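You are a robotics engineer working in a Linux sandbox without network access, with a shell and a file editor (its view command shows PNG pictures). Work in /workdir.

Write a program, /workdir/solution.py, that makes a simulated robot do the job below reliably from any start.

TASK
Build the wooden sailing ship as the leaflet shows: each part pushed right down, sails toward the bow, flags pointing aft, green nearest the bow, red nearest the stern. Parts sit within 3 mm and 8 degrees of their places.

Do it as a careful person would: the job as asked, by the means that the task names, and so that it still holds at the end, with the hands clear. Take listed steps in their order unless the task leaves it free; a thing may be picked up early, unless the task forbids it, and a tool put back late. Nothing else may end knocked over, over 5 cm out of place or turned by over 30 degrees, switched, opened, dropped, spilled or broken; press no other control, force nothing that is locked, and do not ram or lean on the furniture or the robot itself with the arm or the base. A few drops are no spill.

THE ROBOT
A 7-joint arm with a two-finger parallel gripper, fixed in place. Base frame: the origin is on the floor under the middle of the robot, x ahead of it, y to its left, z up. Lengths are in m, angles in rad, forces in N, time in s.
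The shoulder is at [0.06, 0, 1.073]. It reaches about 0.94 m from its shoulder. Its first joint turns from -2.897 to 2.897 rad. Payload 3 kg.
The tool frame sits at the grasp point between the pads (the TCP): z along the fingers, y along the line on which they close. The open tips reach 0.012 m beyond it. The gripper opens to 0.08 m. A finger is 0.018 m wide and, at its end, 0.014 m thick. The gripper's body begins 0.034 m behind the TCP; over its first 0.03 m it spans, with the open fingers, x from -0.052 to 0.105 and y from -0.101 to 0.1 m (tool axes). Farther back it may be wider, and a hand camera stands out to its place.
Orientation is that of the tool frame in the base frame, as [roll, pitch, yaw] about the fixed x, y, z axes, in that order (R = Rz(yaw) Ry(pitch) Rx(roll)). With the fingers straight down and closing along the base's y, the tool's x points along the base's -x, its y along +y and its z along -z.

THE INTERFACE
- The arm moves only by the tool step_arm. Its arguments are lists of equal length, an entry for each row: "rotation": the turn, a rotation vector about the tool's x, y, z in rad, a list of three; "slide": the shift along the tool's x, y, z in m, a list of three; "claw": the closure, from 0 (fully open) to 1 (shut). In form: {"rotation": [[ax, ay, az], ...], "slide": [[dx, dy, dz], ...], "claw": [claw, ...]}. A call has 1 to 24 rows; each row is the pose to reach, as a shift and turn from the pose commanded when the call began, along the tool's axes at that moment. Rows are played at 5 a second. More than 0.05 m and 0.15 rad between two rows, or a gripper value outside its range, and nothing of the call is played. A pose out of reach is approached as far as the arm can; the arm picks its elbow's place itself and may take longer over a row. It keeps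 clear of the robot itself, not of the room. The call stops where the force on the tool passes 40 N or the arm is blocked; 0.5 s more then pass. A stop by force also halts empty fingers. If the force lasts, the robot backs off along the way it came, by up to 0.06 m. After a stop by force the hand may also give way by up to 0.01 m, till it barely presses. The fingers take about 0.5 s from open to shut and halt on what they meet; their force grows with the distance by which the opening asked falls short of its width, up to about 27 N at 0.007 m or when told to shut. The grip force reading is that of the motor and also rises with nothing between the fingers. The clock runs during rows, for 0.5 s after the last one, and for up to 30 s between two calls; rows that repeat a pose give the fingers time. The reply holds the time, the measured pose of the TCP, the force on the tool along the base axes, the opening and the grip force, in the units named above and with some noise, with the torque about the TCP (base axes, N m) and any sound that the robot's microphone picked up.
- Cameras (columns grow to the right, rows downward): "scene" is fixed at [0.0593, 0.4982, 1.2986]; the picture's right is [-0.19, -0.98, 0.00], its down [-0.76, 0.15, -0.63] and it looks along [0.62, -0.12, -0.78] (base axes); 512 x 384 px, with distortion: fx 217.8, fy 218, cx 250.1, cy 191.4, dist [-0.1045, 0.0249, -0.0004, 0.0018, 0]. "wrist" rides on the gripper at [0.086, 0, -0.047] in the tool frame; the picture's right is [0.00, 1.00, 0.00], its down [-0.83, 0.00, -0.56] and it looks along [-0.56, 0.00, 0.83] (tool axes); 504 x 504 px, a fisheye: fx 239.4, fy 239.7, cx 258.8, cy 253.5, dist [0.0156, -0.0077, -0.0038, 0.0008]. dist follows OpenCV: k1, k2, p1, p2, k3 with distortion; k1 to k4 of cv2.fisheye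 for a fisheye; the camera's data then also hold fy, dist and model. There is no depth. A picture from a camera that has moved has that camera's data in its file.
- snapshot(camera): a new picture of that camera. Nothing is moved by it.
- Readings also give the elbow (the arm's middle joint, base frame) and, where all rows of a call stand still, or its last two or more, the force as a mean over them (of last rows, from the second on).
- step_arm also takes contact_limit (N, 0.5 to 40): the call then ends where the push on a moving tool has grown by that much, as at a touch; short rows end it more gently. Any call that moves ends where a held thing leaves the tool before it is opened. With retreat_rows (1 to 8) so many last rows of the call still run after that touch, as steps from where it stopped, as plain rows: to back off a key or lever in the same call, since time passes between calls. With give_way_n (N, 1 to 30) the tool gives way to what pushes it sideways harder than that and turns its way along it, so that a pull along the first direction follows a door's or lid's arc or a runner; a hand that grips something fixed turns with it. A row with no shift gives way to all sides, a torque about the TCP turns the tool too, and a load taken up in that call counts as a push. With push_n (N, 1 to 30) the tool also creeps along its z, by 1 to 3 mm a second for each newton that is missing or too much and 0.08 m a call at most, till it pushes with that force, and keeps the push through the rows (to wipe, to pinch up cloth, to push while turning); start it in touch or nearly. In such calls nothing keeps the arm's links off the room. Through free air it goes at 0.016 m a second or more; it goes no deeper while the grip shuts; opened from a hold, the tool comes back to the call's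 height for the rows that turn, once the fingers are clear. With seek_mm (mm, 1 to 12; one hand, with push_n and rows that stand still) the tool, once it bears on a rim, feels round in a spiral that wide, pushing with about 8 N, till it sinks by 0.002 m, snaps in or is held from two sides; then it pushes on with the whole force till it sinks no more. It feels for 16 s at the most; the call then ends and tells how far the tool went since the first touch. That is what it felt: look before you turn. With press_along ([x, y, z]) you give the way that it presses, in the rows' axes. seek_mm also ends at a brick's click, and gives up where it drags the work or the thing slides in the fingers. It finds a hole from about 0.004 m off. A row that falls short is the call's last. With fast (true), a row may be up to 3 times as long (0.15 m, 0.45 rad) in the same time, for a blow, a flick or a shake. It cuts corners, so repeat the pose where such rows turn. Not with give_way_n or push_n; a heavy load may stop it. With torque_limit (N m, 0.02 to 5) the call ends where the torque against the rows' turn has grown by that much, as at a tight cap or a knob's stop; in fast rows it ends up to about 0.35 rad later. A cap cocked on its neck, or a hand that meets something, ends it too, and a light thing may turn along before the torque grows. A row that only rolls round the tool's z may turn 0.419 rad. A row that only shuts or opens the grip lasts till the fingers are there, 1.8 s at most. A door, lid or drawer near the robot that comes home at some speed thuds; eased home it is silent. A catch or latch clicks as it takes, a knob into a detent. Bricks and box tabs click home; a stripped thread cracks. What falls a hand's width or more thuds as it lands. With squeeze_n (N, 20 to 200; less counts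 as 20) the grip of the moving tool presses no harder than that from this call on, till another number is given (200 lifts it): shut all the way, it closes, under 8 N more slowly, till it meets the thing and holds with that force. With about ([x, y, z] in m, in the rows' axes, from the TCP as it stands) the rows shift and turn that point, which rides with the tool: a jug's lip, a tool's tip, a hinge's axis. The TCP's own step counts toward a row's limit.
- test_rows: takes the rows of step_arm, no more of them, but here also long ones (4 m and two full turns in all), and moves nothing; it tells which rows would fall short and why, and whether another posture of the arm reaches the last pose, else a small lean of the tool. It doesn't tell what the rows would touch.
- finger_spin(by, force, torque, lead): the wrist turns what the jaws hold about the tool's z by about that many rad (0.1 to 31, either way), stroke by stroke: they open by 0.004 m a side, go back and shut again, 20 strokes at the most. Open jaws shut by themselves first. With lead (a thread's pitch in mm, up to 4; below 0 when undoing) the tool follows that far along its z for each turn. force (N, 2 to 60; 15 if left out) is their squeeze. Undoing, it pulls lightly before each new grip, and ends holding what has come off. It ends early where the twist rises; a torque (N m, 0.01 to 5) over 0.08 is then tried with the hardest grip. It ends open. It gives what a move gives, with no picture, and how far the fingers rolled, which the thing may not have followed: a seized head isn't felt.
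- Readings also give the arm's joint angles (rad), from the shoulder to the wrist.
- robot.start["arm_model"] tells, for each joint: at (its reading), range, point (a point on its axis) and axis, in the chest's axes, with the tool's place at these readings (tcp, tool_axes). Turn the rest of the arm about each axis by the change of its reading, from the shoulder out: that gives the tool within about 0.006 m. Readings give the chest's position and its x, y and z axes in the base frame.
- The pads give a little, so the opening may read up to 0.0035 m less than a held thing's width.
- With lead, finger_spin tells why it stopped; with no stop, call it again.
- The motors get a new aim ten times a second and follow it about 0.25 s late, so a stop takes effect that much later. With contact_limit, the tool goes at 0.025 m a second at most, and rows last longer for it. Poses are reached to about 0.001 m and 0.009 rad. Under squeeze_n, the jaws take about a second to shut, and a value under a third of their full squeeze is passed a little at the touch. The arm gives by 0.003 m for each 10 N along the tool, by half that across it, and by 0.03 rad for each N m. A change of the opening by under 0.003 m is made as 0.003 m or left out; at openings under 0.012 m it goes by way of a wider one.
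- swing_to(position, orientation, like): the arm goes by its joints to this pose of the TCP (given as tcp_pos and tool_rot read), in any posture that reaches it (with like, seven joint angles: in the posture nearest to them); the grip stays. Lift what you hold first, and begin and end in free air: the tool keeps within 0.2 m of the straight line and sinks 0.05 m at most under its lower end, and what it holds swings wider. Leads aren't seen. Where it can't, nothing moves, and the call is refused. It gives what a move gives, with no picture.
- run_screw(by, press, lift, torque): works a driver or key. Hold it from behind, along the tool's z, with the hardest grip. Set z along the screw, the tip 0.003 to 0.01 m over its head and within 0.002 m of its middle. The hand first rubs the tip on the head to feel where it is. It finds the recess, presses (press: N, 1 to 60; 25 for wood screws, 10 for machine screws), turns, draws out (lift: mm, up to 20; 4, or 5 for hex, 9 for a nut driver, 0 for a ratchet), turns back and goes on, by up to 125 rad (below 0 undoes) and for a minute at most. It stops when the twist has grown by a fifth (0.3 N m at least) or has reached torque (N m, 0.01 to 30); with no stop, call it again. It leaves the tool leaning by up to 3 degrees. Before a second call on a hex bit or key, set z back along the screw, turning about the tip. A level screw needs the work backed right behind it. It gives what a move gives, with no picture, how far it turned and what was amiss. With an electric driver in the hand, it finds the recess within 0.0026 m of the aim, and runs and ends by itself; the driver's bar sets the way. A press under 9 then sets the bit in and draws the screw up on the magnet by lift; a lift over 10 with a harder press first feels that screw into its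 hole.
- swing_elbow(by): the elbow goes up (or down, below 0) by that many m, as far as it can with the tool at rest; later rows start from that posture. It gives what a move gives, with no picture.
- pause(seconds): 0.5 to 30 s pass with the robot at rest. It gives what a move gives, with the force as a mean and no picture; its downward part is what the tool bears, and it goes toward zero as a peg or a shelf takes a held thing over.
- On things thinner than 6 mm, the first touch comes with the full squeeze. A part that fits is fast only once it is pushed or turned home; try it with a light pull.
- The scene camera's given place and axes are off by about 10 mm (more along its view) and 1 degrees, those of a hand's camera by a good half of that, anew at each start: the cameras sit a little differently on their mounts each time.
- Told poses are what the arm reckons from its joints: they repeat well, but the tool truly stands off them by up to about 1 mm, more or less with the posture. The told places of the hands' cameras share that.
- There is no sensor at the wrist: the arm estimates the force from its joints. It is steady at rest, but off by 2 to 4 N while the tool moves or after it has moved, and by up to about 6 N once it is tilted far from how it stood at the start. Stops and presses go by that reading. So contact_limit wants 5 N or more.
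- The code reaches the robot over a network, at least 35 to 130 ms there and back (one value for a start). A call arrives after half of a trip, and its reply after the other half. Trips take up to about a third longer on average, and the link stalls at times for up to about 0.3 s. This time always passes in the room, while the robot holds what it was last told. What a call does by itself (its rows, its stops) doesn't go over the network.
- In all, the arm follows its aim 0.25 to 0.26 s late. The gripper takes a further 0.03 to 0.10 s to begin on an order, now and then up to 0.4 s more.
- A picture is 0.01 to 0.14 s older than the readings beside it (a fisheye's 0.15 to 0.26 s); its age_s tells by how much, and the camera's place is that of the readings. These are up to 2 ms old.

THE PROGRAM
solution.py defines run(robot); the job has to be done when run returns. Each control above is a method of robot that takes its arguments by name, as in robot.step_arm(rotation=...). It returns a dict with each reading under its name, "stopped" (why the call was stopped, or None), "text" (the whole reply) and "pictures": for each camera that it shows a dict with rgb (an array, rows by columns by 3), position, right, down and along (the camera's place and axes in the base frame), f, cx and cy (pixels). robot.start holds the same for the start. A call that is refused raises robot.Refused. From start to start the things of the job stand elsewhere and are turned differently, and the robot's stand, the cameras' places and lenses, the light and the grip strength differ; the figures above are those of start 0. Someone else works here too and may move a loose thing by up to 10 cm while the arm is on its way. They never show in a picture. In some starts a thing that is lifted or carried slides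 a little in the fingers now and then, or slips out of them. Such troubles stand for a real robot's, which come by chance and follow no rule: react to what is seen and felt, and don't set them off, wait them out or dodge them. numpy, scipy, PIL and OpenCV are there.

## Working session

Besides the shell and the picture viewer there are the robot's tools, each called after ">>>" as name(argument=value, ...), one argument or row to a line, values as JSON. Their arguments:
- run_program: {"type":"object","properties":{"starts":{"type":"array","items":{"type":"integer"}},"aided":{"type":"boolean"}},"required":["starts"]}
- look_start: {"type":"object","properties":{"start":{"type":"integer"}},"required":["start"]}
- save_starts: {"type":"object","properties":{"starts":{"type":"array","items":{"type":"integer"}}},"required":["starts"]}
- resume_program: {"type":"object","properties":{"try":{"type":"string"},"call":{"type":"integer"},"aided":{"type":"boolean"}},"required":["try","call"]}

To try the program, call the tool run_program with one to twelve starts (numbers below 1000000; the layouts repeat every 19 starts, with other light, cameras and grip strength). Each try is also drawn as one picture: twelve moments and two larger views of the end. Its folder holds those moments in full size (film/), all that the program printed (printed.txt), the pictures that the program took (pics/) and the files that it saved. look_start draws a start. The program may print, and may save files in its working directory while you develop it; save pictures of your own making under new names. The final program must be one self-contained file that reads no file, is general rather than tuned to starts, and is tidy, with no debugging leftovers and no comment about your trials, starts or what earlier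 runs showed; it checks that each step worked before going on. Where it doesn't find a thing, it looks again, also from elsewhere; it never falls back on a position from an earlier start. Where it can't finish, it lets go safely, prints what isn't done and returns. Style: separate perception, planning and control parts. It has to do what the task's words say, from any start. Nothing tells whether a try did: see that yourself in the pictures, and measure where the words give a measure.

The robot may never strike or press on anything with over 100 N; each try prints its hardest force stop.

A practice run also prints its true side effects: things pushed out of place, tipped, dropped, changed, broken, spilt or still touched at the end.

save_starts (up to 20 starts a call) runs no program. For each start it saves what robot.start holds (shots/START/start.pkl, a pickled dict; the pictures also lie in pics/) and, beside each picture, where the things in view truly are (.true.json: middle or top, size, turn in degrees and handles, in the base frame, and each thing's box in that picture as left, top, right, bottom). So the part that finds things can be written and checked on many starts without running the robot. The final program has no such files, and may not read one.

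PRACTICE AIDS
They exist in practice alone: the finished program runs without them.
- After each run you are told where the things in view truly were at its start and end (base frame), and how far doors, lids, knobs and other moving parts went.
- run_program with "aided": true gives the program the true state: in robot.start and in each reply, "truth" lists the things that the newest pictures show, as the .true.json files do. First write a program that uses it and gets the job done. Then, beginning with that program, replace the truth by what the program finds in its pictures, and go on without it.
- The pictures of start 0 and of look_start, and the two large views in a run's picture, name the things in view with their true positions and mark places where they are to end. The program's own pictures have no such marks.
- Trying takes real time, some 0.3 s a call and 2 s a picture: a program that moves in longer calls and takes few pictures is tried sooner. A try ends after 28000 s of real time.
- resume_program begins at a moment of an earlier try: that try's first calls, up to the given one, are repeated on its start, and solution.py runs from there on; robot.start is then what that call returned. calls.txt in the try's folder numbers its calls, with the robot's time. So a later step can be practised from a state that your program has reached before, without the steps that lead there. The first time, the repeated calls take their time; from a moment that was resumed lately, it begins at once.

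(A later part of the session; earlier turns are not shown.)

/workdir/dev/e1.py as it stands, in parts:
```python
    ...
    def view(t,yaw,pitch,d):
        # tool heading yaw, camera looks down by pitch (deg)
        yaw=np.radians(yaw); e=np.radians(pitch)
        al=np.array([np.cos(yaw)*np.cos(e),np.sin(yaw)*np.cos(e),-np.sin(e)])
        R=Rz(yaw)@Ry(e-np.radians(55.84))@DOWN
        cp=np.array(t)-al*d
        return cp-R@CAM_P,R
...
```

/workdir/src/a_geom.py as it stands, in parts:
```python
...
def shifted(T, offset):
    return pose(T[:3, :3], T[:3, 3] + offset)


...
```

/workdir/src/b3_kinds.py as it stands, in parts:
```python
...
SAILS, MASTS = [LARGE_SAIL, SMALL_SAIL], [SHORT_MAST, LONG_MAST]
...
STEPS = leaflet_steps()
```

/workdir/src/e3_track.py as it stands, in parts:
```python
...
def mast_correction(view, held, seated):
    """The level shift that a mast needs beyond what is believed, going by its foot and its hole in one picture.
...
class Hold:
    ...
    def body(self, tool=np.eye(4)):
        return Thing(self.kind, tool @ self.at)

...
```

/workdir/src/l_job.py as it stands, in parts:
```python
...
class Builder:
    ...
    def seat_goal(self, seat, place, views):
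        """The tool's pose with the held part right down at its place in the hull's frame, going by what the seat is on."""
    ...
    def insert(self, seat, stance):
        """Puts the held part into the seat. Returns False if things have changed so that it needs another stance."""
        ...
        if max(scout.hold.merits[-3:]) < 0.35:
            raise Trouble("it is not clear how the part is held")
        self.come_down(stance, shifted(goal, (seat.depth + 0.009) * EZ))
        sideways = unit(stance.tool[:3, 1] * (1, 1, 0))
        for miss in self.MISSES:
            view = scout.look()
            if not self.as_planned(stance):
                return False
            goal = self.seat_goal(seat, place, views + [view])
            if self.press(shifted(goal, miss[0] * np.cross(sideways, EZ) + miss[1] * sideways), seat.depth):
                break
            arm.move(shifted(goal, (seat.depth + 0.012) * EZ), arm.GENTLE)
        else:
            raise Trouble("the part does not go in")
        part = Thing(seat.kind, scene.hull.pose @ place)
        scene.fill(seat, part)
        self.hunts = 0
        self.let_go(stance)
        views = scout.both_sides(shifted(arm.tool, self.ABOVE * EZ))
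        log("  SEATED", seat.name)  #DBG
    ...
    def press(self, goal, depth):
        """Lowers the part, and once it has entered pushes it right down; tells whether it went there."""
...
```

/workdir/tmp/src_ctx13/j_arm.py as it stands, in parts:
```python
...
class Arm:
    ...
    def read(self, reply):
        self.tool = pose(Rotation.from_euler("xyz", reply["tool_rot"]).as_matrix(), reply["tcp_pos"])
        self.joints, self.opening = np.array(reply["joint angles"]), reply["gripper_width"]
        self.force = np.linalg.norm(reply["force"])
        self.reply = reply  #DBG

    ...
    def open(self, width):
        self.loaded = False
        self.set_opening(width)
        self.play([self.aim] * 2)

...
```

```bash
cd /workdir; cat src/b2_parts.py src/b3_kinds.py; cat dev/build.py dev/m_drop.py dev/m_sails.py; cat dev/dbg.py
```

```text
# =============================================================================
# The kit and the hand (mm). A part's origin is the foot of its socket or tenon, its x points to the bow.
# =============================================================================

BENCH, PINE, TEAK, CLOTH, DARK, YELLOW, RED, GREEN, GREY = range(9)
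BENCH_Z = 0.74
DECK = 70
MAST_X = (100, 0, -95)
RAIL = [(-191.3, 35.1), (-150, 41.4), (-95, 46.3), (-20, 48.7), (50, 47.6), (100, 42.6), (140, 33.5), (170, 20), (202, 1.5)]


def stud(x, y, foot, top, material=TEAK):
    """The kit's square peg with its bevelled end."""
    return peg(x, y, (8, 8, 5.7), (foot, top - 2, top), material)


def hole(x, width, z):
    return peg(x, 0, (width, width), (z - 0.05, z + 0.05), DARK, mark=True)


def hull_shape():
    deck = np.array(mirrored(RAIL, DECK)) * (0.995, 0.98, 1)
    plank = deck - 0.5 * EZ
    solids = [Solid([deck * (0.85, 0.4, 0.3), deck * (0.97, 0.93, 0.65), plank], DARK, outlined=False),
              Solid([plank, deck], PINE, outlined=False),
              box((-126, 136), 86, (0, 12), DARK, outlined=False),
              box((-110, 120), 30, (12, 25), DARK, outlined=False),
              rod((165, 0, 71.5), (245.5, 0, 97.7), 4, TEAK, 2.6)]
    solids += [stud(x, y, DECK, DECK + 8) for x, y in ((-170, 0), (-138, 0), (-58, 0), (-38, 0), (52, 24), (52, -24))]
    solids += [hole(x, 8.2, DECK) for x in MAST_X]
    rail = mirrored(RAIL, DECK + 1.4)
    return Shape(solids, 3 * MM, [rail + rail[:1]])


def cabin_shape():
    return Shape([box(56, 53.6, (0, 26.6), GREY), box(59.6, 57.5, (26.6, 30), TEAK), stud(12, 0, 30, 38)], 2 * MM)


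def boat_shape():
    rim = np.array(mirrored([(-29.3, 0), (-20.7, 8.5), (-9, 11.3), (9, 11.3), (20.7, 8.5), (29.3, 0)], 17))
    well = rim * (0.84, 0.72, 1)
    thwarts = [box((x - 2.1, x + 2.1), 15.4, (17, 17.4), PINE, mark=True) for x in (-11, 0, 11)]
    return Shape([Solid([rim * (0.8, 0.58, 0), rim - 1.5 * EZ, rim * (0.98, 0.95, 1)], TEAK),
                  Solid([well - 0.05 * EZ, well + 0.05 * EZ], GREY, mark=True, outlined=False), *thwarts])


def helm_shape():
    spokes = 9.5 * np.exp(1j * np.arange(9) * np.pi / 4)
    wheel = [rod((0, a.real, 25.4 + a.imag), (0, b.real, 25.4 + b.imag), 1.2, YELLOW, sides=4, outlined=False)
             for a, b in [*itertools.pairwise(spokes), *zip(1.26 * spokes[:4], 1.26 * spokes[4:8])]]
    rim = [(0, 10.5 * np.sin(a), 25.4 + 10.5 * np.cos(a)) for a in np.linspace(-2.4, 2.4, 13)]
    return Shape([box(15.7, 15.7, (0, 13.9), DARK), *wheel], MM, [rim])


def cannon_shape():
    return Shape([box(16.2, 21.5, (0, 11.6), DARK), rod((0, 10.4, 15.7), (0, -20, 17.8), 4.1, YELLOW, 3.5)], MM)


def mast_shape(length):
    collar = length - 26
    return Shape([peg(0, 0, (5.7, 8, 8), (0, 2, 14.5), TEAK), rod((0, 0, 14.5), (0, 0, 17), 7.6, DARK),
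                  rod((0, 0, 17), (0, 0, collar - 4), 5.9, TEAK), rod((0, 0, collar - 4), (0, 0, collar), 7.6, DARK),
                  stud(0, 0, collar, length)])


def topmast_shape():
    return Shape([rod((0, 0, 0), (0, 0, 17.9), 13.6, DARK, sides=16), rod((0, 0, 17.9), (0, 0, 58), 5.4, TEAK),
                  rod((0, 0, 58), (0, 0, 62), 7.4, DARK), stud(0, 0, 62, 87)])


def sail_shape(yard, head, foot, drop):
    def cloth(down, across):
        belly = (1 - across ** 2) * (20 * down - 16.8 * down ** 2)
        return 12.1 + 11.5 * down - 5.9 * down ** 2 + belly, across * (head + down * (foot - head)), 6 - down * (6 + drop)

    solids = [box((-16.9, 7.9), 17.8, (0, 12), TEAK), hole(0, 8.8, 12), hole(0, 8.8, 0),
              rod((11, -yard, 7), (11, yard, 7), 2.95, TEAK)]
    for (top, low), (left, right) in itertools.product(((0, 0.45), (0.45, 0.98)), ((-0.98, -0.4), (-0.4, 0.4), (0.4, 0.98))):
        patch = np.array([cloth(top, left), cloth(top, right), cloth(low, right), cloth(low, left)])
        solids.append(Solid([patch - 0.4 * EX, patch + 0.4 * EX], CLOTH, outlined=False))
    side = (0.08, 0.3, 0.55, 0.8)
    hem = [cloth(d, -1) for d in side] + [cloth(1, a) for a in np.linspace(-1, 1, 7)] + [cloth(d, 1) for d in side[::-1]]
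    return Shape(solids, 2 * MM, [hem], [(14.5, -foot, -drop), (14.5, foot, -drop)])


def flag_shape(colour):
    pennant = Solid([[(-1, y, 19), (-1, y, 35.6), (-27.2, y, 27.5)] for y in (-0.4, 0.4)], colour)
    return Shape([box(14.7, 14.7, (0, 15.7), colour), rod((0, 0, 15.7), (0, 0, 35.8), 1.6, GREY, sides=8), pennant], MM)


def sail_rack_shape(seat):
    posts = [box((x - 6.8, x + 6.8), 13.6, (11, seat), PINE) for x in (-55, 0, 55)]
    pins = [peg(x, 0, (7.2, 7.2, 5.2), (seat, seat + 8, seat + 10), PINE) for x in (-55, 0, 55)]
    return Shape([box((-80, 88), 59.5, (0, 11), PINE), *posts, *pins], 3 * MM)


def mast_rack_shape():
    return Shape([box(149.8, 49.7, (0, 21.5), PINE)], 3 * MM)


def leaflet_shape():
    """The leaflet with its stand; its origin is the middle of its foot, and it leans back along y."""
    return Shape([Solid([rectangle(-225, 225, -4, 180, 0), rectangle(-225, 225, 156, 180, 298)], GREY)], 10 * MM)


def finger_shape():
    """The finger on the tool's +y side; the face of its pad is at y = 0."""
    return Shape([box(17.8, (0, 13.6), (-8, 11), DARK),
                  Solid([rectangle(-9, 9, 7, 14, -6.5), rectangle(-10.5, 10.5, 15, 25.5, -23)], GREY),
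                  box(21, (10, 25.5), (-36, -23), GREY)])


def palm_shape():
    """The gripper's body, its camera and the wrist's last link."""
    return Shape([Solid([rectangle(-21, 21, -102, 102, -34), rectangle(-32, 32, -104, 104, -108)], GREY),
                  box((-53, -25), 38, (-82, -44), DARK), box((70, 106), 40, (-84, -60), DARK),
                  Solid([rectangle(70, 106, -20, 20, -60), rectangle(78, 97, -20, 20, -47)], DARK),
                  Solid([rectangle(74, 80, -8, 8, -62), rectangle(25, 80, -8, 8, -100)], DARK),
                  rod((0, 0, -108), (0, 0, -165), 46, GREY), box(66, (-95, 98), (-152, -108), GREY)], 10 * MM)


MAST_HOLE = Shape([peg(0, 0, (8.2, 8.2), (14.9, 15), DARK)], MM)
FINGER = finger_shape()
PALM = palm_shape()
PALM_FRONT = Shape(PALM.solids[:1], 20 * MM)


def fingers_at(tool, opening):
    return [Body(FINGER, tool @ pose(turn(EZ * side)) @ pose(None, EY * opening / 2)) for side in (0, np.pi)]




class Kind:
    """A kind of thing, of which the kit has count.

    alike: turns about its z, in degrees, after which it looks much the same.
    pinches: boxes whose faces the pads can hold, each with the axes along which they may close.
    ends: further such boxes, which do only to shift the part.
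    flaps: such boxes at its foot, by which it can be rolled over when it lies upside down.
    centre: its centre of mass in mm, where that is not the middle of its surface.
    slots: for what stays on the bench, the kinds that it holds and their places in mm.
    """

    def __init__(self, name, shape, count, alike=(), pinches=(), ends=(), flaps=(), centre=None, slots=None):
        self.name, self.shape, self.count, self.alike = name, shape, count, alike
        self.pinches, self.ends, self.flaps, self.slots = pinches, ends, flaps, slots
        self.centre = shape.skin_points.mean(0) if centre is None else np.multiply(centre, MM)
        self.rests = self.resting_poses() if slots is None else [(np.eye(4), 1.0)]

    def holds(self, other):
        return any(kind is other for kind, _ in self.slots or ())

    def resting_poses(self):
        """The poses in which it stays on a level top at z = 0, each with the tilt that would topple it."""
        rests = []
        for *outward, offset in ConvexHull(self.shape.outmost).equations:
            if all(T[2, :3] @ outward > -0.998 for T, _ in rests):
                T = pose(aligning(outward, -EZ), -offset * EZ)
                corners, (x, y, height) = apply(T, self.shape.outmost), apply(T, self.centre)
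                support = ConvexHull(corners[corners[:, 2] < 0.7 * MM, :2], qhull_options="QJ")
                margin = -(support.equations @ (x, y, 1)).max()
                if margin > 0:
                    rests.append((shifted(T, (-x, -y, 0)), np.arctan2(margin, height)))
        return rests


def sail_kind(name, yard, head, foot, drop, centre):
    """It is held by its hub, or at need by the ends of its yard or by its cloth."""
    ends = [((8, 14), sorted((side * head, side * yard)), (4, 10), "xz") for side in (-1, 1)]
    return Kind(name, sail_shape(yard, head, foot, drop), 3, (), [((-16.9, 7.9), 17.8, (0, 12), "y")], ends,
                [((18.5, 24.5), 24, (-0.53 * drop - 8, -0.53 * drop + 8), "x")], centre)


def shaft_holds(thickness, *middles):
    return [(*sizes, (z - 15, z + 15), axis) for z in middles for sizes, axis in (((5, thickness), "y"), ((thickness, 5), "x"))]


QUARTERS, ROUND = (90, 180, 270), (-30, 30)
CABIN = Kind("cabin", cabin_shape(), 1, QUARTERS, [(59.6, 57.5, (19, 30), "xy"), (56, 53.6, (0, 30), "z")])
BOAT = Kind("lifeboat", boat_shape(), 1, (), [(18, 22.6, (8, 17), "y")],
            [(36, 13, (0, 17), "z"), (30, 21, (2, 17), "y"), (58, 7, (10, 17), "x")])
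HELM = Kind("helm", helm_shape(), 1, (90,), [(15.7, 15.7, (0, 13.9), "xy")], [(7, 24, (19, 31), "y"), (3, 18, (20, 35), "x")])
CANNON = Kind("cannon", cannon_shape(), 2, (180,), [(16.2, 21.5, (0, 11.6), "xy")],
              [(8, (-20, 10.7), (11, 21), "y"), (8, (-12, 10), (12, 19), "x")])
SHORT_MAST = Kind("short mast", mast_shape(112), 2, ROUND, [(8, 8, (86, 110), "xy")], shaft_holds(11.8, 33, 62))
LONG_MAST = Kind("long mast", mast_shape(132), 1, ROUND, [(8, 8, (106, 130), "xy")], shaft_holds(11.8, 33, 72))
LARGE_SAIL = sail_kind("large sail", 63.8, 55, 61.8, 38.2, (4.8, 0, 2.5))
TOPMAST = Kind("topmast", topmast_shape(), 3, ROUND, [(8, 8, (62, 85), "xy")], shaft_holds(10.8, 41), centre=(0, 0, 27))
SMALL_SAIL = sail_kind("small sail", 47.8, 40.3, 45.4, 29.3, (2.9, 0, 4.2))
FLAGS = [Kind(f"{name} flag", flag_shape(colour), 1, QUARTERS, [(14.7, 14.7, (0, 15.7), "xy")], [((-9, 2), 3.4, (21, 35), "y")])
         for name, colour in (("green", GREEN), ("yellow", YELLOW), ("red", RED))]
PARTS = [CABIN, BOAT, HELM, CANNON, SHORT_MAST, LONG_MAST, LARGE_SAIL, TOPMAST, SMALL_SAIL, *FLAGS]
SAILS, MASTS = [LARGE_SAIL, SMALL_SAIL], [SHORT_MAST, LONG_MAST]
HULL = Kind("hull", hull_shape(), 1, slots=[])
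LEAFLET = Kind("leaflet", leaflet_shape(), 1, slots=[])
RACKS = [Kind("mast rack", mast_rack_shape(), 1, slots=[(k, (x, 0, 7)) for k in MASTS for x in (-50, 0, 50)]),
         *(Kind(f"rack of the {k.name}s", sail_rack_shape(seat), 1, (180,), slots=[(k, (x, 0, seat)) for x in (-55, 0, 55)])
           for k, seat in ((LARGE_SAIL, 58.9), (SMALL_SAIL, 48.9)))]
SIBLINGS = {a: b for pair in (MASTS, SAILS, RACKS[1:]) for a, b in itertools.permutations(pair)}


def lying_spar(kind, at):
    return kind in (*MASTS, TOPMAST) and abs(at[2, 2]) < 0.7


def racked(thing):
    return thing.kind in MASTS + SAILS and thing.pose[2, 2] > 0.98


class Thing(Body):
    """A thing of the kit, where it is believed to be."""

    def __init__(self, kind, at):
        super().__init__(kind.shape, at)
        self.kind, self.merit = kind, 0.0


class Seat:
    """A part's place on the hull or on the part in another seat (mm), and the turns (degrees) in which it may sit there.

    depth is the way that it slides from the first touch until it is right down.
    """

    def __init__(self, kind, where, place, turns, depth, base=None):
        self.kind, self.name, self.depth, self.base = kind, f"{kind.name} {where}".strip(), depth * MM, base
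        self.place = np.multiply(place, MM) + (base.place if base else 0)
        self.poses = [pose(turn(EZ * angle * DEG), self.place) for angle in turns]


def leaflet_steps():
    """The seats in the order of the leaflet's steps; within a step the order is free."""
    any_turn, stations = (0, *QUARTERS), ("at the bow", "in the middle", "at the stern")
    cabin = Seat(CABIN, "", (-154, 0, DECK), (0,), 8)
    masts = [Seat(kind, where, (x, 0, DECK - 15), any_turn, 15)
             for kind, where, x in zip((SHORT_MAST, LONG_MAST, SHORT_MAST), stations, MAST_X)]
    collars = [mast.kind.shape.size[2] / MM - 26 for mast in masts]
    topmasts = [Seat(TOPMAST, where, (0, 0, z + 12), any_turn, 14, mast) for where, z, mast in zip(stations, collars, masts)]
    return [[cabin],
            [Seat(BOAT, "", (-48, 0, DECK), (0, 180), 8), Seat(HELM, "", (12, 0, 30), (0, 180), 8, cabin)],
            [Seat(CANNON, "to starboard", (52, -24, DECK), (0,), 8), Seat(CANNON, "to port", (52, 24, DECK), (180,), 8)],
            masts,
            [Seat(LARGE_SAIL, where, (0, 0, z), (0,), 26, mast) for where, z, mast in zip(stations, collars, masts)],
            topmasts,
            [Seat(SMALL_SAIL, where, (0, 0, 62), (0,), 25, topmast) for where, topmast in zip(stations, topmasts)],
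            [Seat(flag, "", (0, 0, 74), (0,), 13, topmast) for flag, topmast in zip(FLAGS, topmasts)]]


STEPS = leaflet_steps()
import os,sys,glob,pickle,base64,zlib,re
ORDER=['a_geom','b_shape','b2_parts','b3_kinds','c_cam','d_fit','e_find','e2_room','e3_track','f_kin','g_grasp','h_plan','i_moves','j_arm','k_look','l_job']
def source(): return '\n\n\n'.join(open(f'/workdir/src/{f}.py').read().strip('\n') for f in ORDER)+'\n'
if __name__=='__main__':
    s=source()
    if sys.argv[1:2]==['final']:
        s=''.join(l for l in s.splitlines(True) if not l.rstrip().endswith('#DBG'))
    else:
        res='None'
        if len(sys.argv)>2:
            d=pickle.load(open(glob.glob(f'/workdir/runs/{sys.argv[1]}*/state.pkl')[0],'rb'))
            st=[x for x in d['states'] if x['call']==int(sys.argv[2])][0]
            res='pickle.loads(zlib.decompress(base64.b64decode(%r)))'%base64.b64encode(zlib.compress(pickle.dumps(dict(state=st,start=d['start']))))
        s+=open('/workdir/dev/dbg.py').read()+(open('/workdir/dev/m_%s.py'%os.environ['MODE']).read() if 'MODE' in os.environ else '')+'\nLIMIT = %s\n'%os.environ.get('LIMIT',55)+'\nimport zlib, base64\nRESUME = '+res+'\n'
    compile(s,'solution.py','exec'); open('/workdir/solution.py','w').write(s); print(len(s.splitlines()),'lines')


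DROP_RNG = np.random.default_rng(os.getpid())
DROPPED = collections.Counter()
DROP_PLAN = {BOAT: 0.5, SHORT_MAST: 0.35, LONG_MAST: 0.5, TOPMAST: 0.35}
STEPS[:] = [[STEPS[1][0]], STEPS[3], STEPS[4], STEPS[5]]
plain_take = Builder.take


def dropping_take(self, thing, stance, views):
    plain_take(self, thing, stance, views)
    if thing.pose[2, 2] > 0.98 and DROPPED[thing.kind] < 1 + (thing.kind is TOPMAST) and DROP_RNG.random() < DROP_PLAN.get(thing.kind, 0):
        DROPPED[thing.kind] += 1
        arm = self.arm
        goal = arm.tool.copy()
        share = DROP_RNG.uniform(0.0, 0.4)
        goal[:2, 3] += share * (self.scene.hull.middle - goal[:3, 3])[:2]
        goal[2, 3] += DROP_RNG.uniform(0.0, 0.04)
        goal[:3, :3] = turn(DROP_RNG.normal(0, 0.15, 3) * (1, 1, 0)) @ goal[:3, :3]
        self.scout.travel(goal)
        log("DROP", thing.kind.name, show(arm.tool))
        arm.open(0.05)
        arm.play([arm.aim] * 3)
        raise Trouble("dropped for practice")


Builder.take = dropping_take


def build_sails(self):
    scout, sc = self.scout, self.scene
    if not resume(self):
        scout.survey()
    done = []
    DEV["film"] = True
    self.insert = lambda seat, stance: (_ for _ in ()).throw(Trouble("would insert now"))
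    for _ in range(14):
        try:
            checkpoint(self)
            bad = [t for t in sc.loose if t.kind in SAILS and not (t.pose[2, 0] > 0 and t.pose[2, 2] > 0.5) and t.pose[2, 2] < 0.8 and t not in done]
            if scout.hold:
                self.lay_down()
            elif scout.suspects:
                scout.search_suspects()
            elif bad:
                seat = [s for seats in STEPS for s in seats if s.kind is bad[0].kind][1]
                move = self.planner.move_toward([seat]) if not DEV.update(only=bad[0]) else None
                if not move.thing or move.direct:
                    log("DONE" if move.thing else "NOMOVE", desc(bad[0]), move.cost)
                    done.append(bad[0])
                else:
                    self.make(move)
            else:
                return
        except Trouble as trouble:
            log("TROUBLE", trouble)
            self.recover()


Builder.build = build_sails

import resource, os, pickle, time, traceback
np.set_printoptions(suppress=True, linewidth=200)
DEV = dict(film=True, calls=0, pics=[], truth=[], states=[], clock=0.0, file=open("log.txt", "w"))


def show(T):
    return "[%s|%s]" % (" ".join("%.1f" % x for x in T[:3, 3] * 1e3), " ".join("%.1f" % x for x in turn_vector(T[:3, :3]) / DEG))


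def log(*words):
    print("%4.0f c%d p%d" % (DEV["clock"], DEV["calls"], len(DEV["pics"])), *words, file=DEV["file"], flush=True)


def desc(f):
    a, r = np.degrees(np.arctan2(-f.pose[2, 0], f.pose[2, 2])), np.degrees(np.arcsin(np.clip(f.pose[2, 1], -1, 1)))
    return f.kind.name + ("" if abs(a) + abs(r) < 8 else " a%d r%d" % (a, r)) + "@%.0f,%.0f" % tuple(f.middle[:2] * 1e3)


def sound(reply):
    DEV["clock"] = reply.get("time_s", DEV["clock"])
    for line in reply["text"].split("\n"):
        if any(w in line for w in ("sound", "heard", "short", "thud", "click")):
            log("  SAYS", line[:200])


def keep(arm, reply):
    DEV["truth"] = reply.get("truth") or []
    DEV["pics"].append(dict(call=DEV["calls"], tool=arm.tool, opening=arm.opening, truth=DEV["truth"], joints=arm.joints))


def off_truth(thing):
    same = [t for t in DEV["truth"] if thing.kind.name in t["name"]]
    if not same:
        return ""
    t = min(same, key=lambda t: np.linalg.norm(thing.middle - t["centre"]))
    if np.linalg.norm(thing.middle - t["centre"]) > 0.04:
        return "T?"
    return "T(%s) y%.0f t%s/%.0f" % (" ".join("%.0f" % x for x in (np.array(t["centre"]) - thing.middle) * 1e3), (t["yaw"] - heading(thing.pose[:3, 0]) / DEG + 180) % 360 - 180, t["tilt"], np.arccos(min(1, thing.pose[2, 2])) / DEG)


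class Counted:
    def __init__(self, robot):
        self.robot, self.start, self.Refused = robot, robot.start, robot.Refused

    def __getattr__(self, name):
        def call(**kw):
            reply = getattr(self.robot, name)(**kw)
            DEV["calls"] += 1
            return reply
        return call


def checkpoint(b):
    sc = b.scene
    if sc.hull is None:
        return
    pack = lambda things: [(t.kind.name, t.pose) for t in things]
    DEV["states"].append(dict(call=DEV["calls"], bench=sc.bench, hull=sc.hull.pose, things=pack(sc.fixtures + sc.loose), clutter=sc.clutter, failures=list(sc.failures),
                              seated={s.name: t.pose for s, t in sc.seated.items()}, mount_error=View.mount_error, mount=b.arm.mount, aim=b.arm.aim, closure=b.arm.closure,
                              suspects=list(b.scout.suspects), holding=bool(b.scout.hold)))
    pickle.dump(dict(states=DEV["states"], pics=DEV["pics"], start=DEV["start"]), open("state.pkl", "wb"))
    DEV.setdefault("t0", os.path.getmtime("state.pkl"))
    if os.path.getmtime("state.pkl") - DEV["t0"] > 60 * LIMIT and not DEV.get("over"):
        DEV["over"] = True
        raise Stuck("the practice time is over")


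import fcntl


def gated(function):
    def call(*a, **k):
        while True:
            for n in range(3):
                f = open("/tmp/gate%d" % n, "w")
                try:
                    fcntl.flock(f, fcntl.LOCK_EX | fcntl.LOCK_NB)
                except OSError:
                    f.close()
                    continue
                try:
                    return function(*a, **k)
                finally:
                    f.close()
            import select
            select.select([], [], [], 2)
    return call


Scout.discover = gated(Scout.discover)


def resume(b):
    if RESUME is None:
        return False
    s, sc = RESUME["state"], b.scene
    kinds = {k.name: k for k in RACKS + PARTS + [LEAFLET]}
    sc.bench, sc.hull, sc.failures = s["bench"], Thing(HULL, s["hull"]), s["failures"]
    sc.add([Thing(kinds[n], p) for n, p in s["things"]])
    sc.clutter = s["clutter"]
    sc.seated.update({seat: Thing(seat.kind, s["seated"][seat.name]) for seats in STEPS for seat in seats if seat.name in s["seated"]})
    sc.ever_filled.update(sc.seated)
    View.mount_error, b.arm.mount, b.arm.aim, b.arm.closure, b.scout.suspects = s["mount_error"], s["mount"], s["aim"], s["closure"], s["suspects"]
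    return True


real_run = run


def run(robot):
    robot = Counted(robot)
    if RESUME is not None:
        robot.start = {**RESUME["start"], **{k: v for k, v in robot.start.items() if k != "pictures"}, "arm_model": RESUME["start"]["arm_model"]}
        DEV["calls"] = RESUME["state"]["call"]
    DEV["start"] = {k: v for k, v in robot.start.items() if k != "pictures"}
    DEV["start"]["pictures"] = {"wrist": {k: v for k, v in robot.start["pictures"]["wrist"].items() if k != "rgb"}}
    log(os.getcwd(), os.cpu_count(), os.path.exists("/workdir/src"))
    try:
        real_run(robot)
    except Exception:
        log(traceback.format_exc())
        print(traceback.format_exc()[-600:])
```

```bash
cd /workdir; cat src/j_arm.py src/d_fit.py; cat tmp/retr.py; ls runs | tail -20; free -m; nproc
```

```text
# =============================================================================
# Control: the arm
# =============================================================================

class Trouble(Exception):
    """Something did not go as planned."""


class FellShort(Trouble):
    """The arm did not come to where it was sent."""


class Stuck(Exception):
    """The job cannot be finished."""


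class Arm:
    """Moves the tool. Rows count from the commanded pose, which is therefore kept track of as aim."""

    FULL_OPENING = 0.08
    FAST, STEADY, GENTLE, SLOW = 0.045, 0.02, 0.01, 0.005  # lengths of rows

    def __init__(self, robot):
        self.robot = robot
        self.read(robot.start)
        self.aim, self.closure = self.tool, 1 - min(self.opening / self.FULL_OPENING, 1)
        self.mount = inverse(self.tool) @ camera_pose(robot.start["pictures"]["wrist"])
        self.loaded = False

    def read(self, reply):
        self.tool = pose(Rotation.from_euler("xyz", reply["tool_rot"]).as_matrix(), reply["tcp_pos"])
        self.joints, self.opening = np.array(reply["joint angles"]), reply["gripper_width"]
        self.force = np.linalg.norm(reply["force"])
        self.reply = reply  #DBG

    def order(self, control, **arguments):
        try:
            reply = control(**arguments)
        except self.robot.Refused as refusal:
            raise Trouble("the robot refused a move") from refusal
        self.read(reply)
        sound(reply)  #DBG
        return reply

    def play(self, poses, **options):
        """Goes through the poses; tells whether it came to the last one without being stopped."""
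        for first in range(0, len(poses), 20):
            some = np.array(poses[first:first + 20])
            rows = inverse(self.aim) @ some
            reply = self.order(self.robot.step_arm, rotation=turn_vector(rows[:, :3, :3]).tolist(), slide=rows[:, :3, 3].tolist(),
                               claw=[self.closure] * len(rows), **options)
            if reply["stopped"] and "as much as was asked" not in reply["stopped"]: log("STOP", reply["stopped"], show(self.tool))  #DBG
            short = "out of reach" in reply["text"]
            self.aim = self.tool if reply["stopped"] or short else some[-1]
            if self.loaded and self.empty:
                self.loaded = False
                raise Trouble("the part slipped out of the fingers")
            if short and self.misses(10 * MM, poses[-1]):
                raise FellShort("the arm fell short")
            if reply["stopped"] or short:
                return not reply["stopped"]
        return True

    @property
    def empty(self):
        return self.opening < 0.4 * MM

    def rows(self, poses, step):
        """Evenly spaced rows from the commanded pose through these poses."""
        poses = [self.aim, *poses]
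        times = np.cumsum([0] + [max(apart / step, angle / 0.135) + 1e-6 for apart, angle in map(gap, poses, poses[1:])])
        places = np.interp(np.linspace(0, times[-1], int(times[-1]) + 2)[1:], times, np.arange(len(poses)))
        return [between(poses[k], poses[k + 1], place - k) for place in places for k in [min(int(place), len(poses) - 2)]]

    def follow(self, poses, step):
        """Moves through free air along the poses and comes to rest."""
        if not self.play(self.rows(poses, step) + [poses[-1]] * (2 if step > self.STEADY else 1)):
            raise Trouble("the arm was stopped on its way")
        if self.misses(3 * MM) and self.force > 10:
            log("BLOCKED", show(inverse(self.aim) @ self.tool), self.joints, self.reply["force"])  #DBG
            self.play(self.rows([shifted(self.tool, 0.02 * EZ)], self.GENTLE))
            raise Trouble("the hand met something")
        if self.misses(6 * MM):
            log("  lag", show(inverse(self.aim) @ self.tool))  #DBG
            self.play([self.aim] * 3)
        if self.misses(3 * MM):
            if self.misses(5 * MM): log("SHORT", show(inverse(self.aim) @ self.tool), self.joints, self.reply["force"])  #DBG
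            far, self.aim = self.misses(10 * MM), self.tool
            if far:
                raise FellShort("the arm fell short")

    def misses(self, limit, goal=None):
        apart, angle = gap(self.aim if goal is None else goal, self.tool)
        return max(apart, 0.12 * angle) > limit

    def corrected(self, goal):
        """The pose to command so that the tool truly comes to a goal nearby."""
        return goal @ inverse(self.tool) @ self.aim

    def move(self, goal, step=STEADY):
        self.follow([self.corrected(goal)], step)

    def feel(self, poses, force, step=SLOW):
        """Moves slowly through the poses, but stops where it meets this force; tells whether it came to the last."""
        return self.play(self.rows([self.corrected(at) for at in poses], step), contact_limit=force)

    def creep(self, goal):
        """Moves in among things, where it should touch nothing."""
        if not self.feel([goal], 9, self.STEADY) and gap(self.tool, goal)[0] > 2 * MM:
            log("TOUCH", show(inverse(goal) @ self.tool), self.joints, self.reply["force"])  #DBG
            self.move(shifted(self.tool, 0.01 * EZ), self.GENTLE)
            raise Trouble("something is in the way")

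    def ease_off(self):
        """Stops pushing."""
        self.play([self.tool] * 2)

    def set_opening(self, width):
        """The fingers go to this width with the next move."""
        self.closure = 1 - min(width / self.FULL_OPENING, 1)

    def open(self, width):
        self.loaded = False
        self.set_opening(width)
        self.play([self.aim] * 2)

    def shut(self):
        self.set_opening(0)
        self.play([self.aim] * 3)

    def raise_elbow(self):
        self.order(self.robot.swing_elbow, by=0.2)
        self.aim = self.tool

    def look(self):
        reply = self.robot.snapshot(camera="wrist")
        picture = reply["pictures"]["wrist"]
        self.tool = camera_pose(picture) @ inverse(self.mount)
        keep(self, reply)  #DBG
        return View(picture, self.tool, self.opening)
# =============================================================================
# Perception: fitting shapes to the edges in pictures
# =============================================================================

def visible_edges(view, body, others):
    """Points and tangents, in the body's frame, of the edges that the view should show."""
    shape, eye = body.shape, view.camera[:3, 3]
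    own_eye = apply(inverse(body.pose), eye)
    rays = unit(own_eye - shape.edge_points)
    left, right = np.sum(shape.edge_left * rays, 1), np.sum(shape.edge_right * rays, 1)
    keep = np.flatnonzero(((left > 0) != (right > 0)) | (shape.edge_sharp & (np.minimum(left, right) > 0.25)))
    outward = unit(shape.edge_left[keep] + shape.edge_right[keep])
    lifted = shape.edge_points[keep] + 0.3 * MM * rays[keep] + 0.02 * MM * outward
    keep = keep[~shape.hides(own_eye, lifted, -0.05 * MM)]
    keep = keep[view.shows(apply(body.pose, shape.edge_points[keep]))]
    for other in others:
        if other is not body and len(keep):
            keep = keep[~other.hides(eye, apply(body.pose, shape.edge_points[keep]), 0.5 * MM)]
    return shape.edge_points[keep], shape.edge_tangents[keep]


class EdgeMatch:
    """Model edge points in one view, each with the picture's edges that lie across it within reach pixels."""

    def __init__(self, view, body, others, reach, edges=visible_edges):
        self.view, self.body = view, body
        self.points, self.tangents = edges(view, body, others)
        start = view.project(apply(body.pose, self.points))
        along = view.project(apply(body.pose, self.points + MM * self.tangents)) - start
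        lengths = np.linalg.norm(along, axis=1)
        along = unit(along)
        self.across = along[:, ::-1] * (1, -1)
        self.origin = np.sum(start * self.across, 1)
        steps = np.arange(-reach - 1.0, reach + 1.1, 0.5)
        line = start[:, None] + steps[:, None] * self.across[:, None]
        profile = sum(sample(view.smooth, line + k * along[:, None]) for k in (-0.9, 0, 0.9)) / 3
        slope = np.linalg.norm(profile[:, 2:] - profile[:, :-2], axis=2)
        shade = np.linalg.norm(profile[:, 2:] + profile[:, :-2], axis=2).mean(1, keepdims=True) / 2
        before, here, after = slope[:, :-2], slope[:, 1:-1], slope[:, 2:]
        peak = (here > before) & (here >= after)
        self.places = steps[2:-2] + 0.25 * np.where(peak, (after - before) / (2 * here - before - after + 1e-6), 0)
        contrast = here / (0.06 * shade + 3.0)
        self.strength = peak * contrast ** 4 / (1 + contrast ** 4) * contrast ** 0.3
        self.weight = np.minimum(lengths * body.shape.spacing / MM / 3, 1)

    def terms(self, tolerance):
        """World points, pixels per metre of their motion, offsets to the matched edges, and weights."""
        world = apply(self.body.pose, self.points)
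        pixels = self.view.project(world[:, None] + 0.1 * MM * np.eye(4)[:, 1:])
        across = np.sum(pixels * self.across[:, None], 2)
        offsets = self.places + (self.origin - across[:, 0])[:, None]
        merit = self.strength / (1 + (offsets / tolerance) ** 2) ** 2
        best = np.arange(len(world)), merit.argmax(1)
        return world, (across[:, 1:] - across[:, :1]) / (0.1 * MM), offsets[best], np.minimum(merit[best], 1) * self.weight

    def support(self):
        """How much of the model's outline the picture confirms, and how much was in view."""
        return self.terms(1.2)[3].sum(), self.weight.sum()


def twist_jacobian(world, gradient, pivot):
    return np.concatenate([gradient, np.cross(world - pivot, gradient)], 1)


def fit(body, views, others, reaches, spread, frame=None, edges=visible_edges):
    """Moves the body onto its edges in the views and returns the share of its outline that is confirmed.

    spread tells how far the pose may be off: three shifts and three turns in the frame, by default at the body's middle.
    """
    first, frame = body.pose, pose(None, body.middle) if frame is None else frame
    basis = np.kron(np.eye(2), frame[:3, :3])
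    stiffness = basis @ np.diag(1 / np.square(spread)) @ basis.T
    drift = np.zeros(6)
    for reach in reaches:
        matches = [EdgeMatch(view, body, others, reach, edges) for view in views]
        for tolerance in (reach, 0.7 * reach, 0.5 * reach):
            world, gradient, offset, weight = (np.concatenate(x) for x in zip(*[m.terms(tolerance) for m in matches]))
            J = twist_jacobian(world, gradient, frame[:3, 3] + drift[:3])
            drift += np.linalg.solve((J.T * weight) @ J + stiffness, (J.T * weight) @ offset - stiffness @ drift)
            body.pose = nudged(first, drift, frame[:3, 3])
    confirmed, seen = np.sum([m.support() for m in matches], 0)
    return confirmed / (seen + 3)


def calibrate(hull, views, others=()):
    """Finds how the camera truly sits on the hand, from views of the hull that differ in turn and tilt."""
    damping = np.diag(1 / np.square([0.02] * 3 + [0.05] * 3 + [0.01] * 3 + [0.02] * 3))
    standing = np.diag(1 / np.square([np.inf, np.inf, 0.1 * MM, 0.01 * DEG, 0.01 * DEG] + [np.inf] * 7))
    for reach in (9, 7, 5, 4, 3, 2, 2):
        matches = [EdgeMatch(view, hull, others, reach) for view in views]
        for tolerance in (reach, 0.7 * reach, 0.5 * reach):
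            amiss = np.r_[0, 0, hull.pose[2, 3] - BENCH_Z, np.cross(EZ, hull.pose[:3, 2]), np.zeros(6)]
            normal, rhs = damping + standing, -standing @ amiss
            for match in matches:
                world, gradient, offset, weight = match.terms(tolerance)
                camera = match.view.camera
                by_mount = -twist_jacobian(apply(inverse(camera), world), gradient @ camera[:3, :3], 0)
                J = np.concatenate([twist_jacobian(world, gradient, hull.pose[:3, 3]), by_mount], 1)
                normal += (J.T * weight) @ J
                rhs += (J.T * weight) @ offset
            step = np.linalg.solve(normal, rhs)
            hull.pose = nudged(hull.pose, step[:6])
            View.mount_error = View.mount_error @ pose(turn(step[9:]), step[6:9])
    confirmed, seen = np.sum([m.support() for m in matches], 0)
    return confirmed / seen


import sys,glob,re,collections
stat=collections.defaultdict(list)
for run in sys.argv[1:]:
  for d in sorted(glob.glob(f'/workdir/runs/{int(run):03d}_start*')):
    n=0
    for l in open(d+'/log.txt'):
        if 'MOVE' in l: n=0; k=re.search(r'MOVE (.*?)( a-?\d+ r-?\d+)?@',l)[1]; tilt=l.split()[-1]
        if 'press 6' in l: n+=1
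        if 'SEATED' in l or 'does not go in' in l:
            stat[k.split()[-1] if 'flag' in k else k].append((n if 'SEATED' in l else 99,d[-3:],tilt,l.split()[2])); n=0
for k,v in stat.items(): print(k,len(v),[x for x in v if x[0]>1])
029_start214
029_start215
029_start216
030_start107
030_start129
030_start181
030_start217
030_start218
030_start219
030_start220
030_start221
030_start222
031_start223
031_start224
031_start225
031_start226
031_start227
031_start228
032_start224
032_start228
               total        used        free      shared  buff/cache   available
Mem:            3984         391        3320          13         556        3592
Swap:              0           0           0
2
```

```bash
cd /workdir; ls -la runs/032_start224 | head -20; cat runs/032_start224/printed.txt; ls runs/032_start224/pics | wc -l; cat runs/032_start228/printed.txt; ls runs/032_start228/pics | wc -l; tail -5 runs/032_start224/calls.txt; ls -la runs/031_start224 | head; cat tmp/t_hole.py
```

```text
total 3140
drwxr-xr-x   4 agent agent    4096 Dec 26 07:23 .
drwxr-xr-x 131 agent agent    4096 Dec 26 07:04 ..
-rw-r--r--   1 agent agent   12757 Jan  1  1970 calls.txt
drwxr-xr-x   2 agent agent    4096 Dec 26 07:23 film
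-rw-r--r--   1 agent agent 1411248 Jan  1  1970 film.png
-rw-r--r--   1 agent agent   13716 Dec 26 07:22 log.txt
drwxr-xr-x   2 agent agent   20480 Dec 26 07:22 pics
-rw-r--r--   1 agent agent     365 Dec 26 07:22 printed.txt
-rw-r--r--   1 agent agent  158471 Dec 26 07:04 solution.py
-rw-r--r--   1 agent agent 1572561 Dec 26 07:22 state.pkl
Trying again, as the part does not go in.
Stopped, as the practice time is over.
Not fitted: short mast at the stern, large sail at the bow, large sail in the middle, large sail at the stern, topmast at the bow, topmast in the middle, topmast at the stern, small sail at the bow, small sail in the middle, small sail at the stern, green flag, yellow flag, red flag
374
Stopped, as the practice time is over.
Not fitted: small sail in the middle, small sail at the stern, green flag, yellow flag, red flag
438
612 839.5 s step_arm
613 839.6 s snapshot
614 841.1 s step_arm
615 841.2 s snapshot
616 844.3 s step_arm
total 1604
drwxr-xr-x   4 agent agent    4096 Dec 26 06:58 .
drwxr-xr-x 131 agent agent    4096 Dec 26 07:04 ..
-rw-r--r--   1 agent agent   24505 Jan  1  1970 calls.txt
drwxr-xr-x   2 agent agent    4096 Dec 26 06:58 film
-rw-r--r--   1 agent agent 1404976 Jan  1  1970 film.png
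drwxr-xr-x   2 agent agent   36864 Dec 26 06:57 pics
-rw-r--r--   1 agent agent     103 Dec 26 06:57 printed.txt
-rw-r--r--   1 agent agent  149067 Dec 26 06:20 solution.py
import sys; sys.path.insert(0,'/workdir/dev')
from rl import *
import common,re
np.set_printoptions(precision=1,suppress=True,linewidth=200)
out=[]
common.log=lambda *a: out.append(a); common.off_truth=lambda t:''
if sys.argv[1]=='flag':
    r=Run(32,224); fs=sorted(glob.glob('/workdir/runs/031_start224/pics/*_wrist.png'),key=lambda f:int(f.split('/')[-1].split('_')[0]))
    def V(k,o): p=vw.load(fs[k]); return View(p,camera_pose(p)@inverse(r.states[0]['mount']),o)
    vs=[V(326,.08),V(327,.08),V(328,.0237),V(329,.0237)]
    best=max((settle(Thing(FLAGS[0],upright_at(.198,.418,y)),vs,[]) for y in range(0,360,15)),key=lambda t:t.merit); print(best.merit,show(best.pose))
    h=Hold(best,vs[-1],V(330,.0143),[]); print(show(h.at),h.sure)
    for k in range(331,336):
        t=time.time(); h.follow(V(k,.0028)); print(k,show(h.at),h.sure,h.square,h.merits[-1],time.time()-t)
    print(out); sys.exit()
for run in sys.argv[1:]:
  for d in sorted(glob.glob(f'/workdir/runs/{int(run):03d}_start*')):
    r=Run(int(run),int(d.split('start')[1])); L=open(d+'/log.txt').read().split('\n'); n=0
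    for i,l in enumerate(L):
        if 'MOVE' in l: m=re.search(r'-> (.*?) +(direct)? *\d+\.\d w',l); name=m[1]; n=0; c0=int(l.split()[1][1:]); tilt=l.split()[-1]
        if 'press 6' in l and ' mast' in name:
            n+=1; p=int(l.split()[2][1:]); v=r.v(p); seat=SEATS[name]; hull=r.state(c0)['hull']; at=hull@seat.poses[0]
            if n>1: continue
            out.clear(); corr=mast_correction(v,Thing(seat.kind,shifted(at,(0.024 if n==1 else 0.027)*EZ)),at)
            print(d[-12:],p,name[:5],name[-6:],'tilt',tilt,*out[0],'short',l.split('short')[1].split()[0])
```

```bash
cd /workdir; cat dev/ed.py; python - <<'E'
import sys; sys.path.insert(0,'dev')
p='src/l_job.py'; s=open(p).read()
s=s.replace("""            goal = self.seat_goal(seat, place, views + [view])
            if self.press(""","""            goal = self.seat_goal(seat, place, views + [view])
            if seat.kind in MASTS:
                goal = shifted(goal, mast_correction(view, scout.hold.body(view.tool), goal @ scout.hold.at))
            if self.press(""")
open(p,'w').write(s)
open('dev/m_masts.py','w').write('''

STEPS[:] = [STEPS[3]]
''')
E
grep -n -A14 "short mast.*-> short mast" runs/032_start224/log.txt | tail -90
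```

```text
def sub(f,a,b,n=1):
    p=f'/workdir/src/{f}.py' if '/' not in f else f
    s=open(p).read(); assert s.count(a)>=1,('missing',f,a[:80]); assert n!=1 or s.count(a)==1,('many',f,a[:80],s.count(a)); open(p,'w').write(s.replace(a,b))
def between(f,a,b,new):
    "replace from the start of a up to (not including) b; b None = end of file"
    p=f'/workdir/src/{f}.py' if '/' not in f else f
    s=open(p).read(); assert s.count(a)==1,('start',f,a,s.count(a)); i=s.index(a); j=len(s) if b is None else s.index(b,i+1); open(p,'w').write(s[:i]+new+s[j:])
109: 537 c371 p125 MOVE short mast@284,622 -> short mast at the bow direct 0.2 w8 tilt 0
110- 542 c375 p127   seen 0.69 [-0.0 -0.3 0.5|-0.0 0.1 -0.9] T?
111- 546 c378 p128   again 0.68 [0.2 0.3 -0.2|0.1 -0.1 2.5]
112- 549 c381 p129   again 0.70 [0.1 0.0 -0.1|-0.0 -0.0 -1.0]
113- 551 c383 p130   pinch 0.92 open 7.5 1 [0.2 -0.5 0.2|0.2 -0.0 -1.0]
114- 554 c386 p131   held 0.94 square [-0.8 -0.8 -0.5|0.1 0.2 0.0] T?
115- 560 c390 p133   base 0.82 [0.3 0.3 0.6|0.0 -0.1 0.0] held 0.95 T?
116- 563 c393 p134   base 0.80 [0.5 0.5 0.9|0.0 -0.1 0.0] held 0.92 T?
117- 567 c397 p134   press 6 short 13.0 [-1.   1.1] [0.3 0.4] [0.3 0.5] [0.7 0.3] [1.0, -0.7, 1.1]
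118- 568 c398 p134   press 14 short 12.9 [0.4 0.1] [0.0, -0.3, 2.7]
119- 571 c401 p135   base 0.81 [0.6 0.5 0.9|0.0 -0.1 0.0] held 0.95 T?
120- 575 c405 p135   press 6 short 12.6 [-0.2  0.9] [ 0.  -0.2] [-0.9  0.5] [-0.7  0.6] [0.1, 1.0, 2.1]
121- 576 c406 p135   press 14 short 12.7 [-0.2  0.6] [-0.6, -0.4, 0.9]
122- 578 c409 p136   base 0.81 [0.6 0.5 0.8|0.0 -0.1 0.0] held 0.73 T?
123- 583 c413 p136   press 6 short 13.0 [-0.5  1.7] [-1.2  0.4] [ 0.2 -0.1] [ 0.1 -0. ] [0.3, -0.1, 1.0]
--
171: 736 c548 p163 MOVE short mast@269,670 -> short mast at the bow direct 0.2 w8 tilt 0
172- 741 c552 p165   seen 0.69 [-0.4 0.2 -0.3|-0.1 0.0 1.5] T(-0 0 1) y0 t0/0
173- 744 c555 p166   again 0.71 [0.3 -0.0 0.2|0.0 -0.1 -0.2]
174- 748 c558 p167   again 0.74 [0.1 0.1 -0.1|0.0 -0.1 0.7]
175- 749 c560 p168   pinch 0.93 open 7.5 1 [-0.3 0.5 -0.3|-0.1 0.0 0.5]
176- 753 c563 p169   held 0.95 square [-1.2 -0.8 -0.1|0.0 0.3 0.0] T(0 0 1) y0 t0/0
177- 758 c567 p171   base 0.79 [-0.1 0.0 -0.5|0.0 -0.0 0.0] held 0.91 T(-0 0 1) y0 t0/0
178- 760 c570 p172   base 0.74 [-0.0 -0.0 -0.3|0.0 0.0 -0.0] held 0.91 T(-0 1 1) y-0 t0/0
179- 766 c574 p172   press 6 short -0.3 [-0.4  2.1] [0.4 0.8] [ 0.3 -0.4] [ 0.6 -0.2] [0.6, -1.1, 0.6]
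180- 767 c575 p172   press 14 short -0.3 [ 0.9 -0.1] [1.3, 0.7, 0.3]
181- 775 c583 p174   SEATED short mast at the bow
182- 775 c583 p174   sits short mast@507,354 0.64 2 [0.0 -0.4 -0.8|-0.1 -0.6 0.0] T(-1 1 0) y0 t0/0
183- 775 c583 p174 checkpoint cpu 168 mem 228/399
184: 775 c583 p174 MOVE short mast a-179 r-89@457,181 -> short mast at the stern  10.5 w8 tilt 0
185- 790 c587 p176   seen 0.73 [-0.0 0.6 100.2|0.1 180.0 0.1] T?
186- 790 c587 p176 checkpoint cpu 179 mem 228/399
187: 790 c587 p176 MOVE short mast a0 r-89@451,171 -> short mast at the stern  11.6 w12 tilt 0
188- 804 c591 p178   seen 0.77 [-0.0 0.3 0.1|0.2 0.0 0.1] T?
189- 808 c594 p179   again 0.70 [-0.2 0.1 -0.1|0.2 0.0 0.5]
190- 811 c597 p180   again 0.63 [0.1 -0.4 0.0|0.0 -0.0 1.8]
191- 813 c599 p181   pinch 0.62 open 11.3 3 [0.9 -0.3 -1.3|2.7 0.4 0.6]
192- 816 c602 p182   swung 0.75 0.89 [0.0 0.0 0.0|-0.0 0.8 -0.0] T?
193- 816 c602 p182   held 0.86 askew [0.6 -0.4 -1.8|2.6 1.1 0.2] T?
194- 841 c615 p185   laid short mast a89 r-75@329,291 0.69 [-1.4 -0.5 -1.9|0.2 0.6 14.9] T?
195- 841 c615 p185 checkpoint cpu 202 mem 230/399
```

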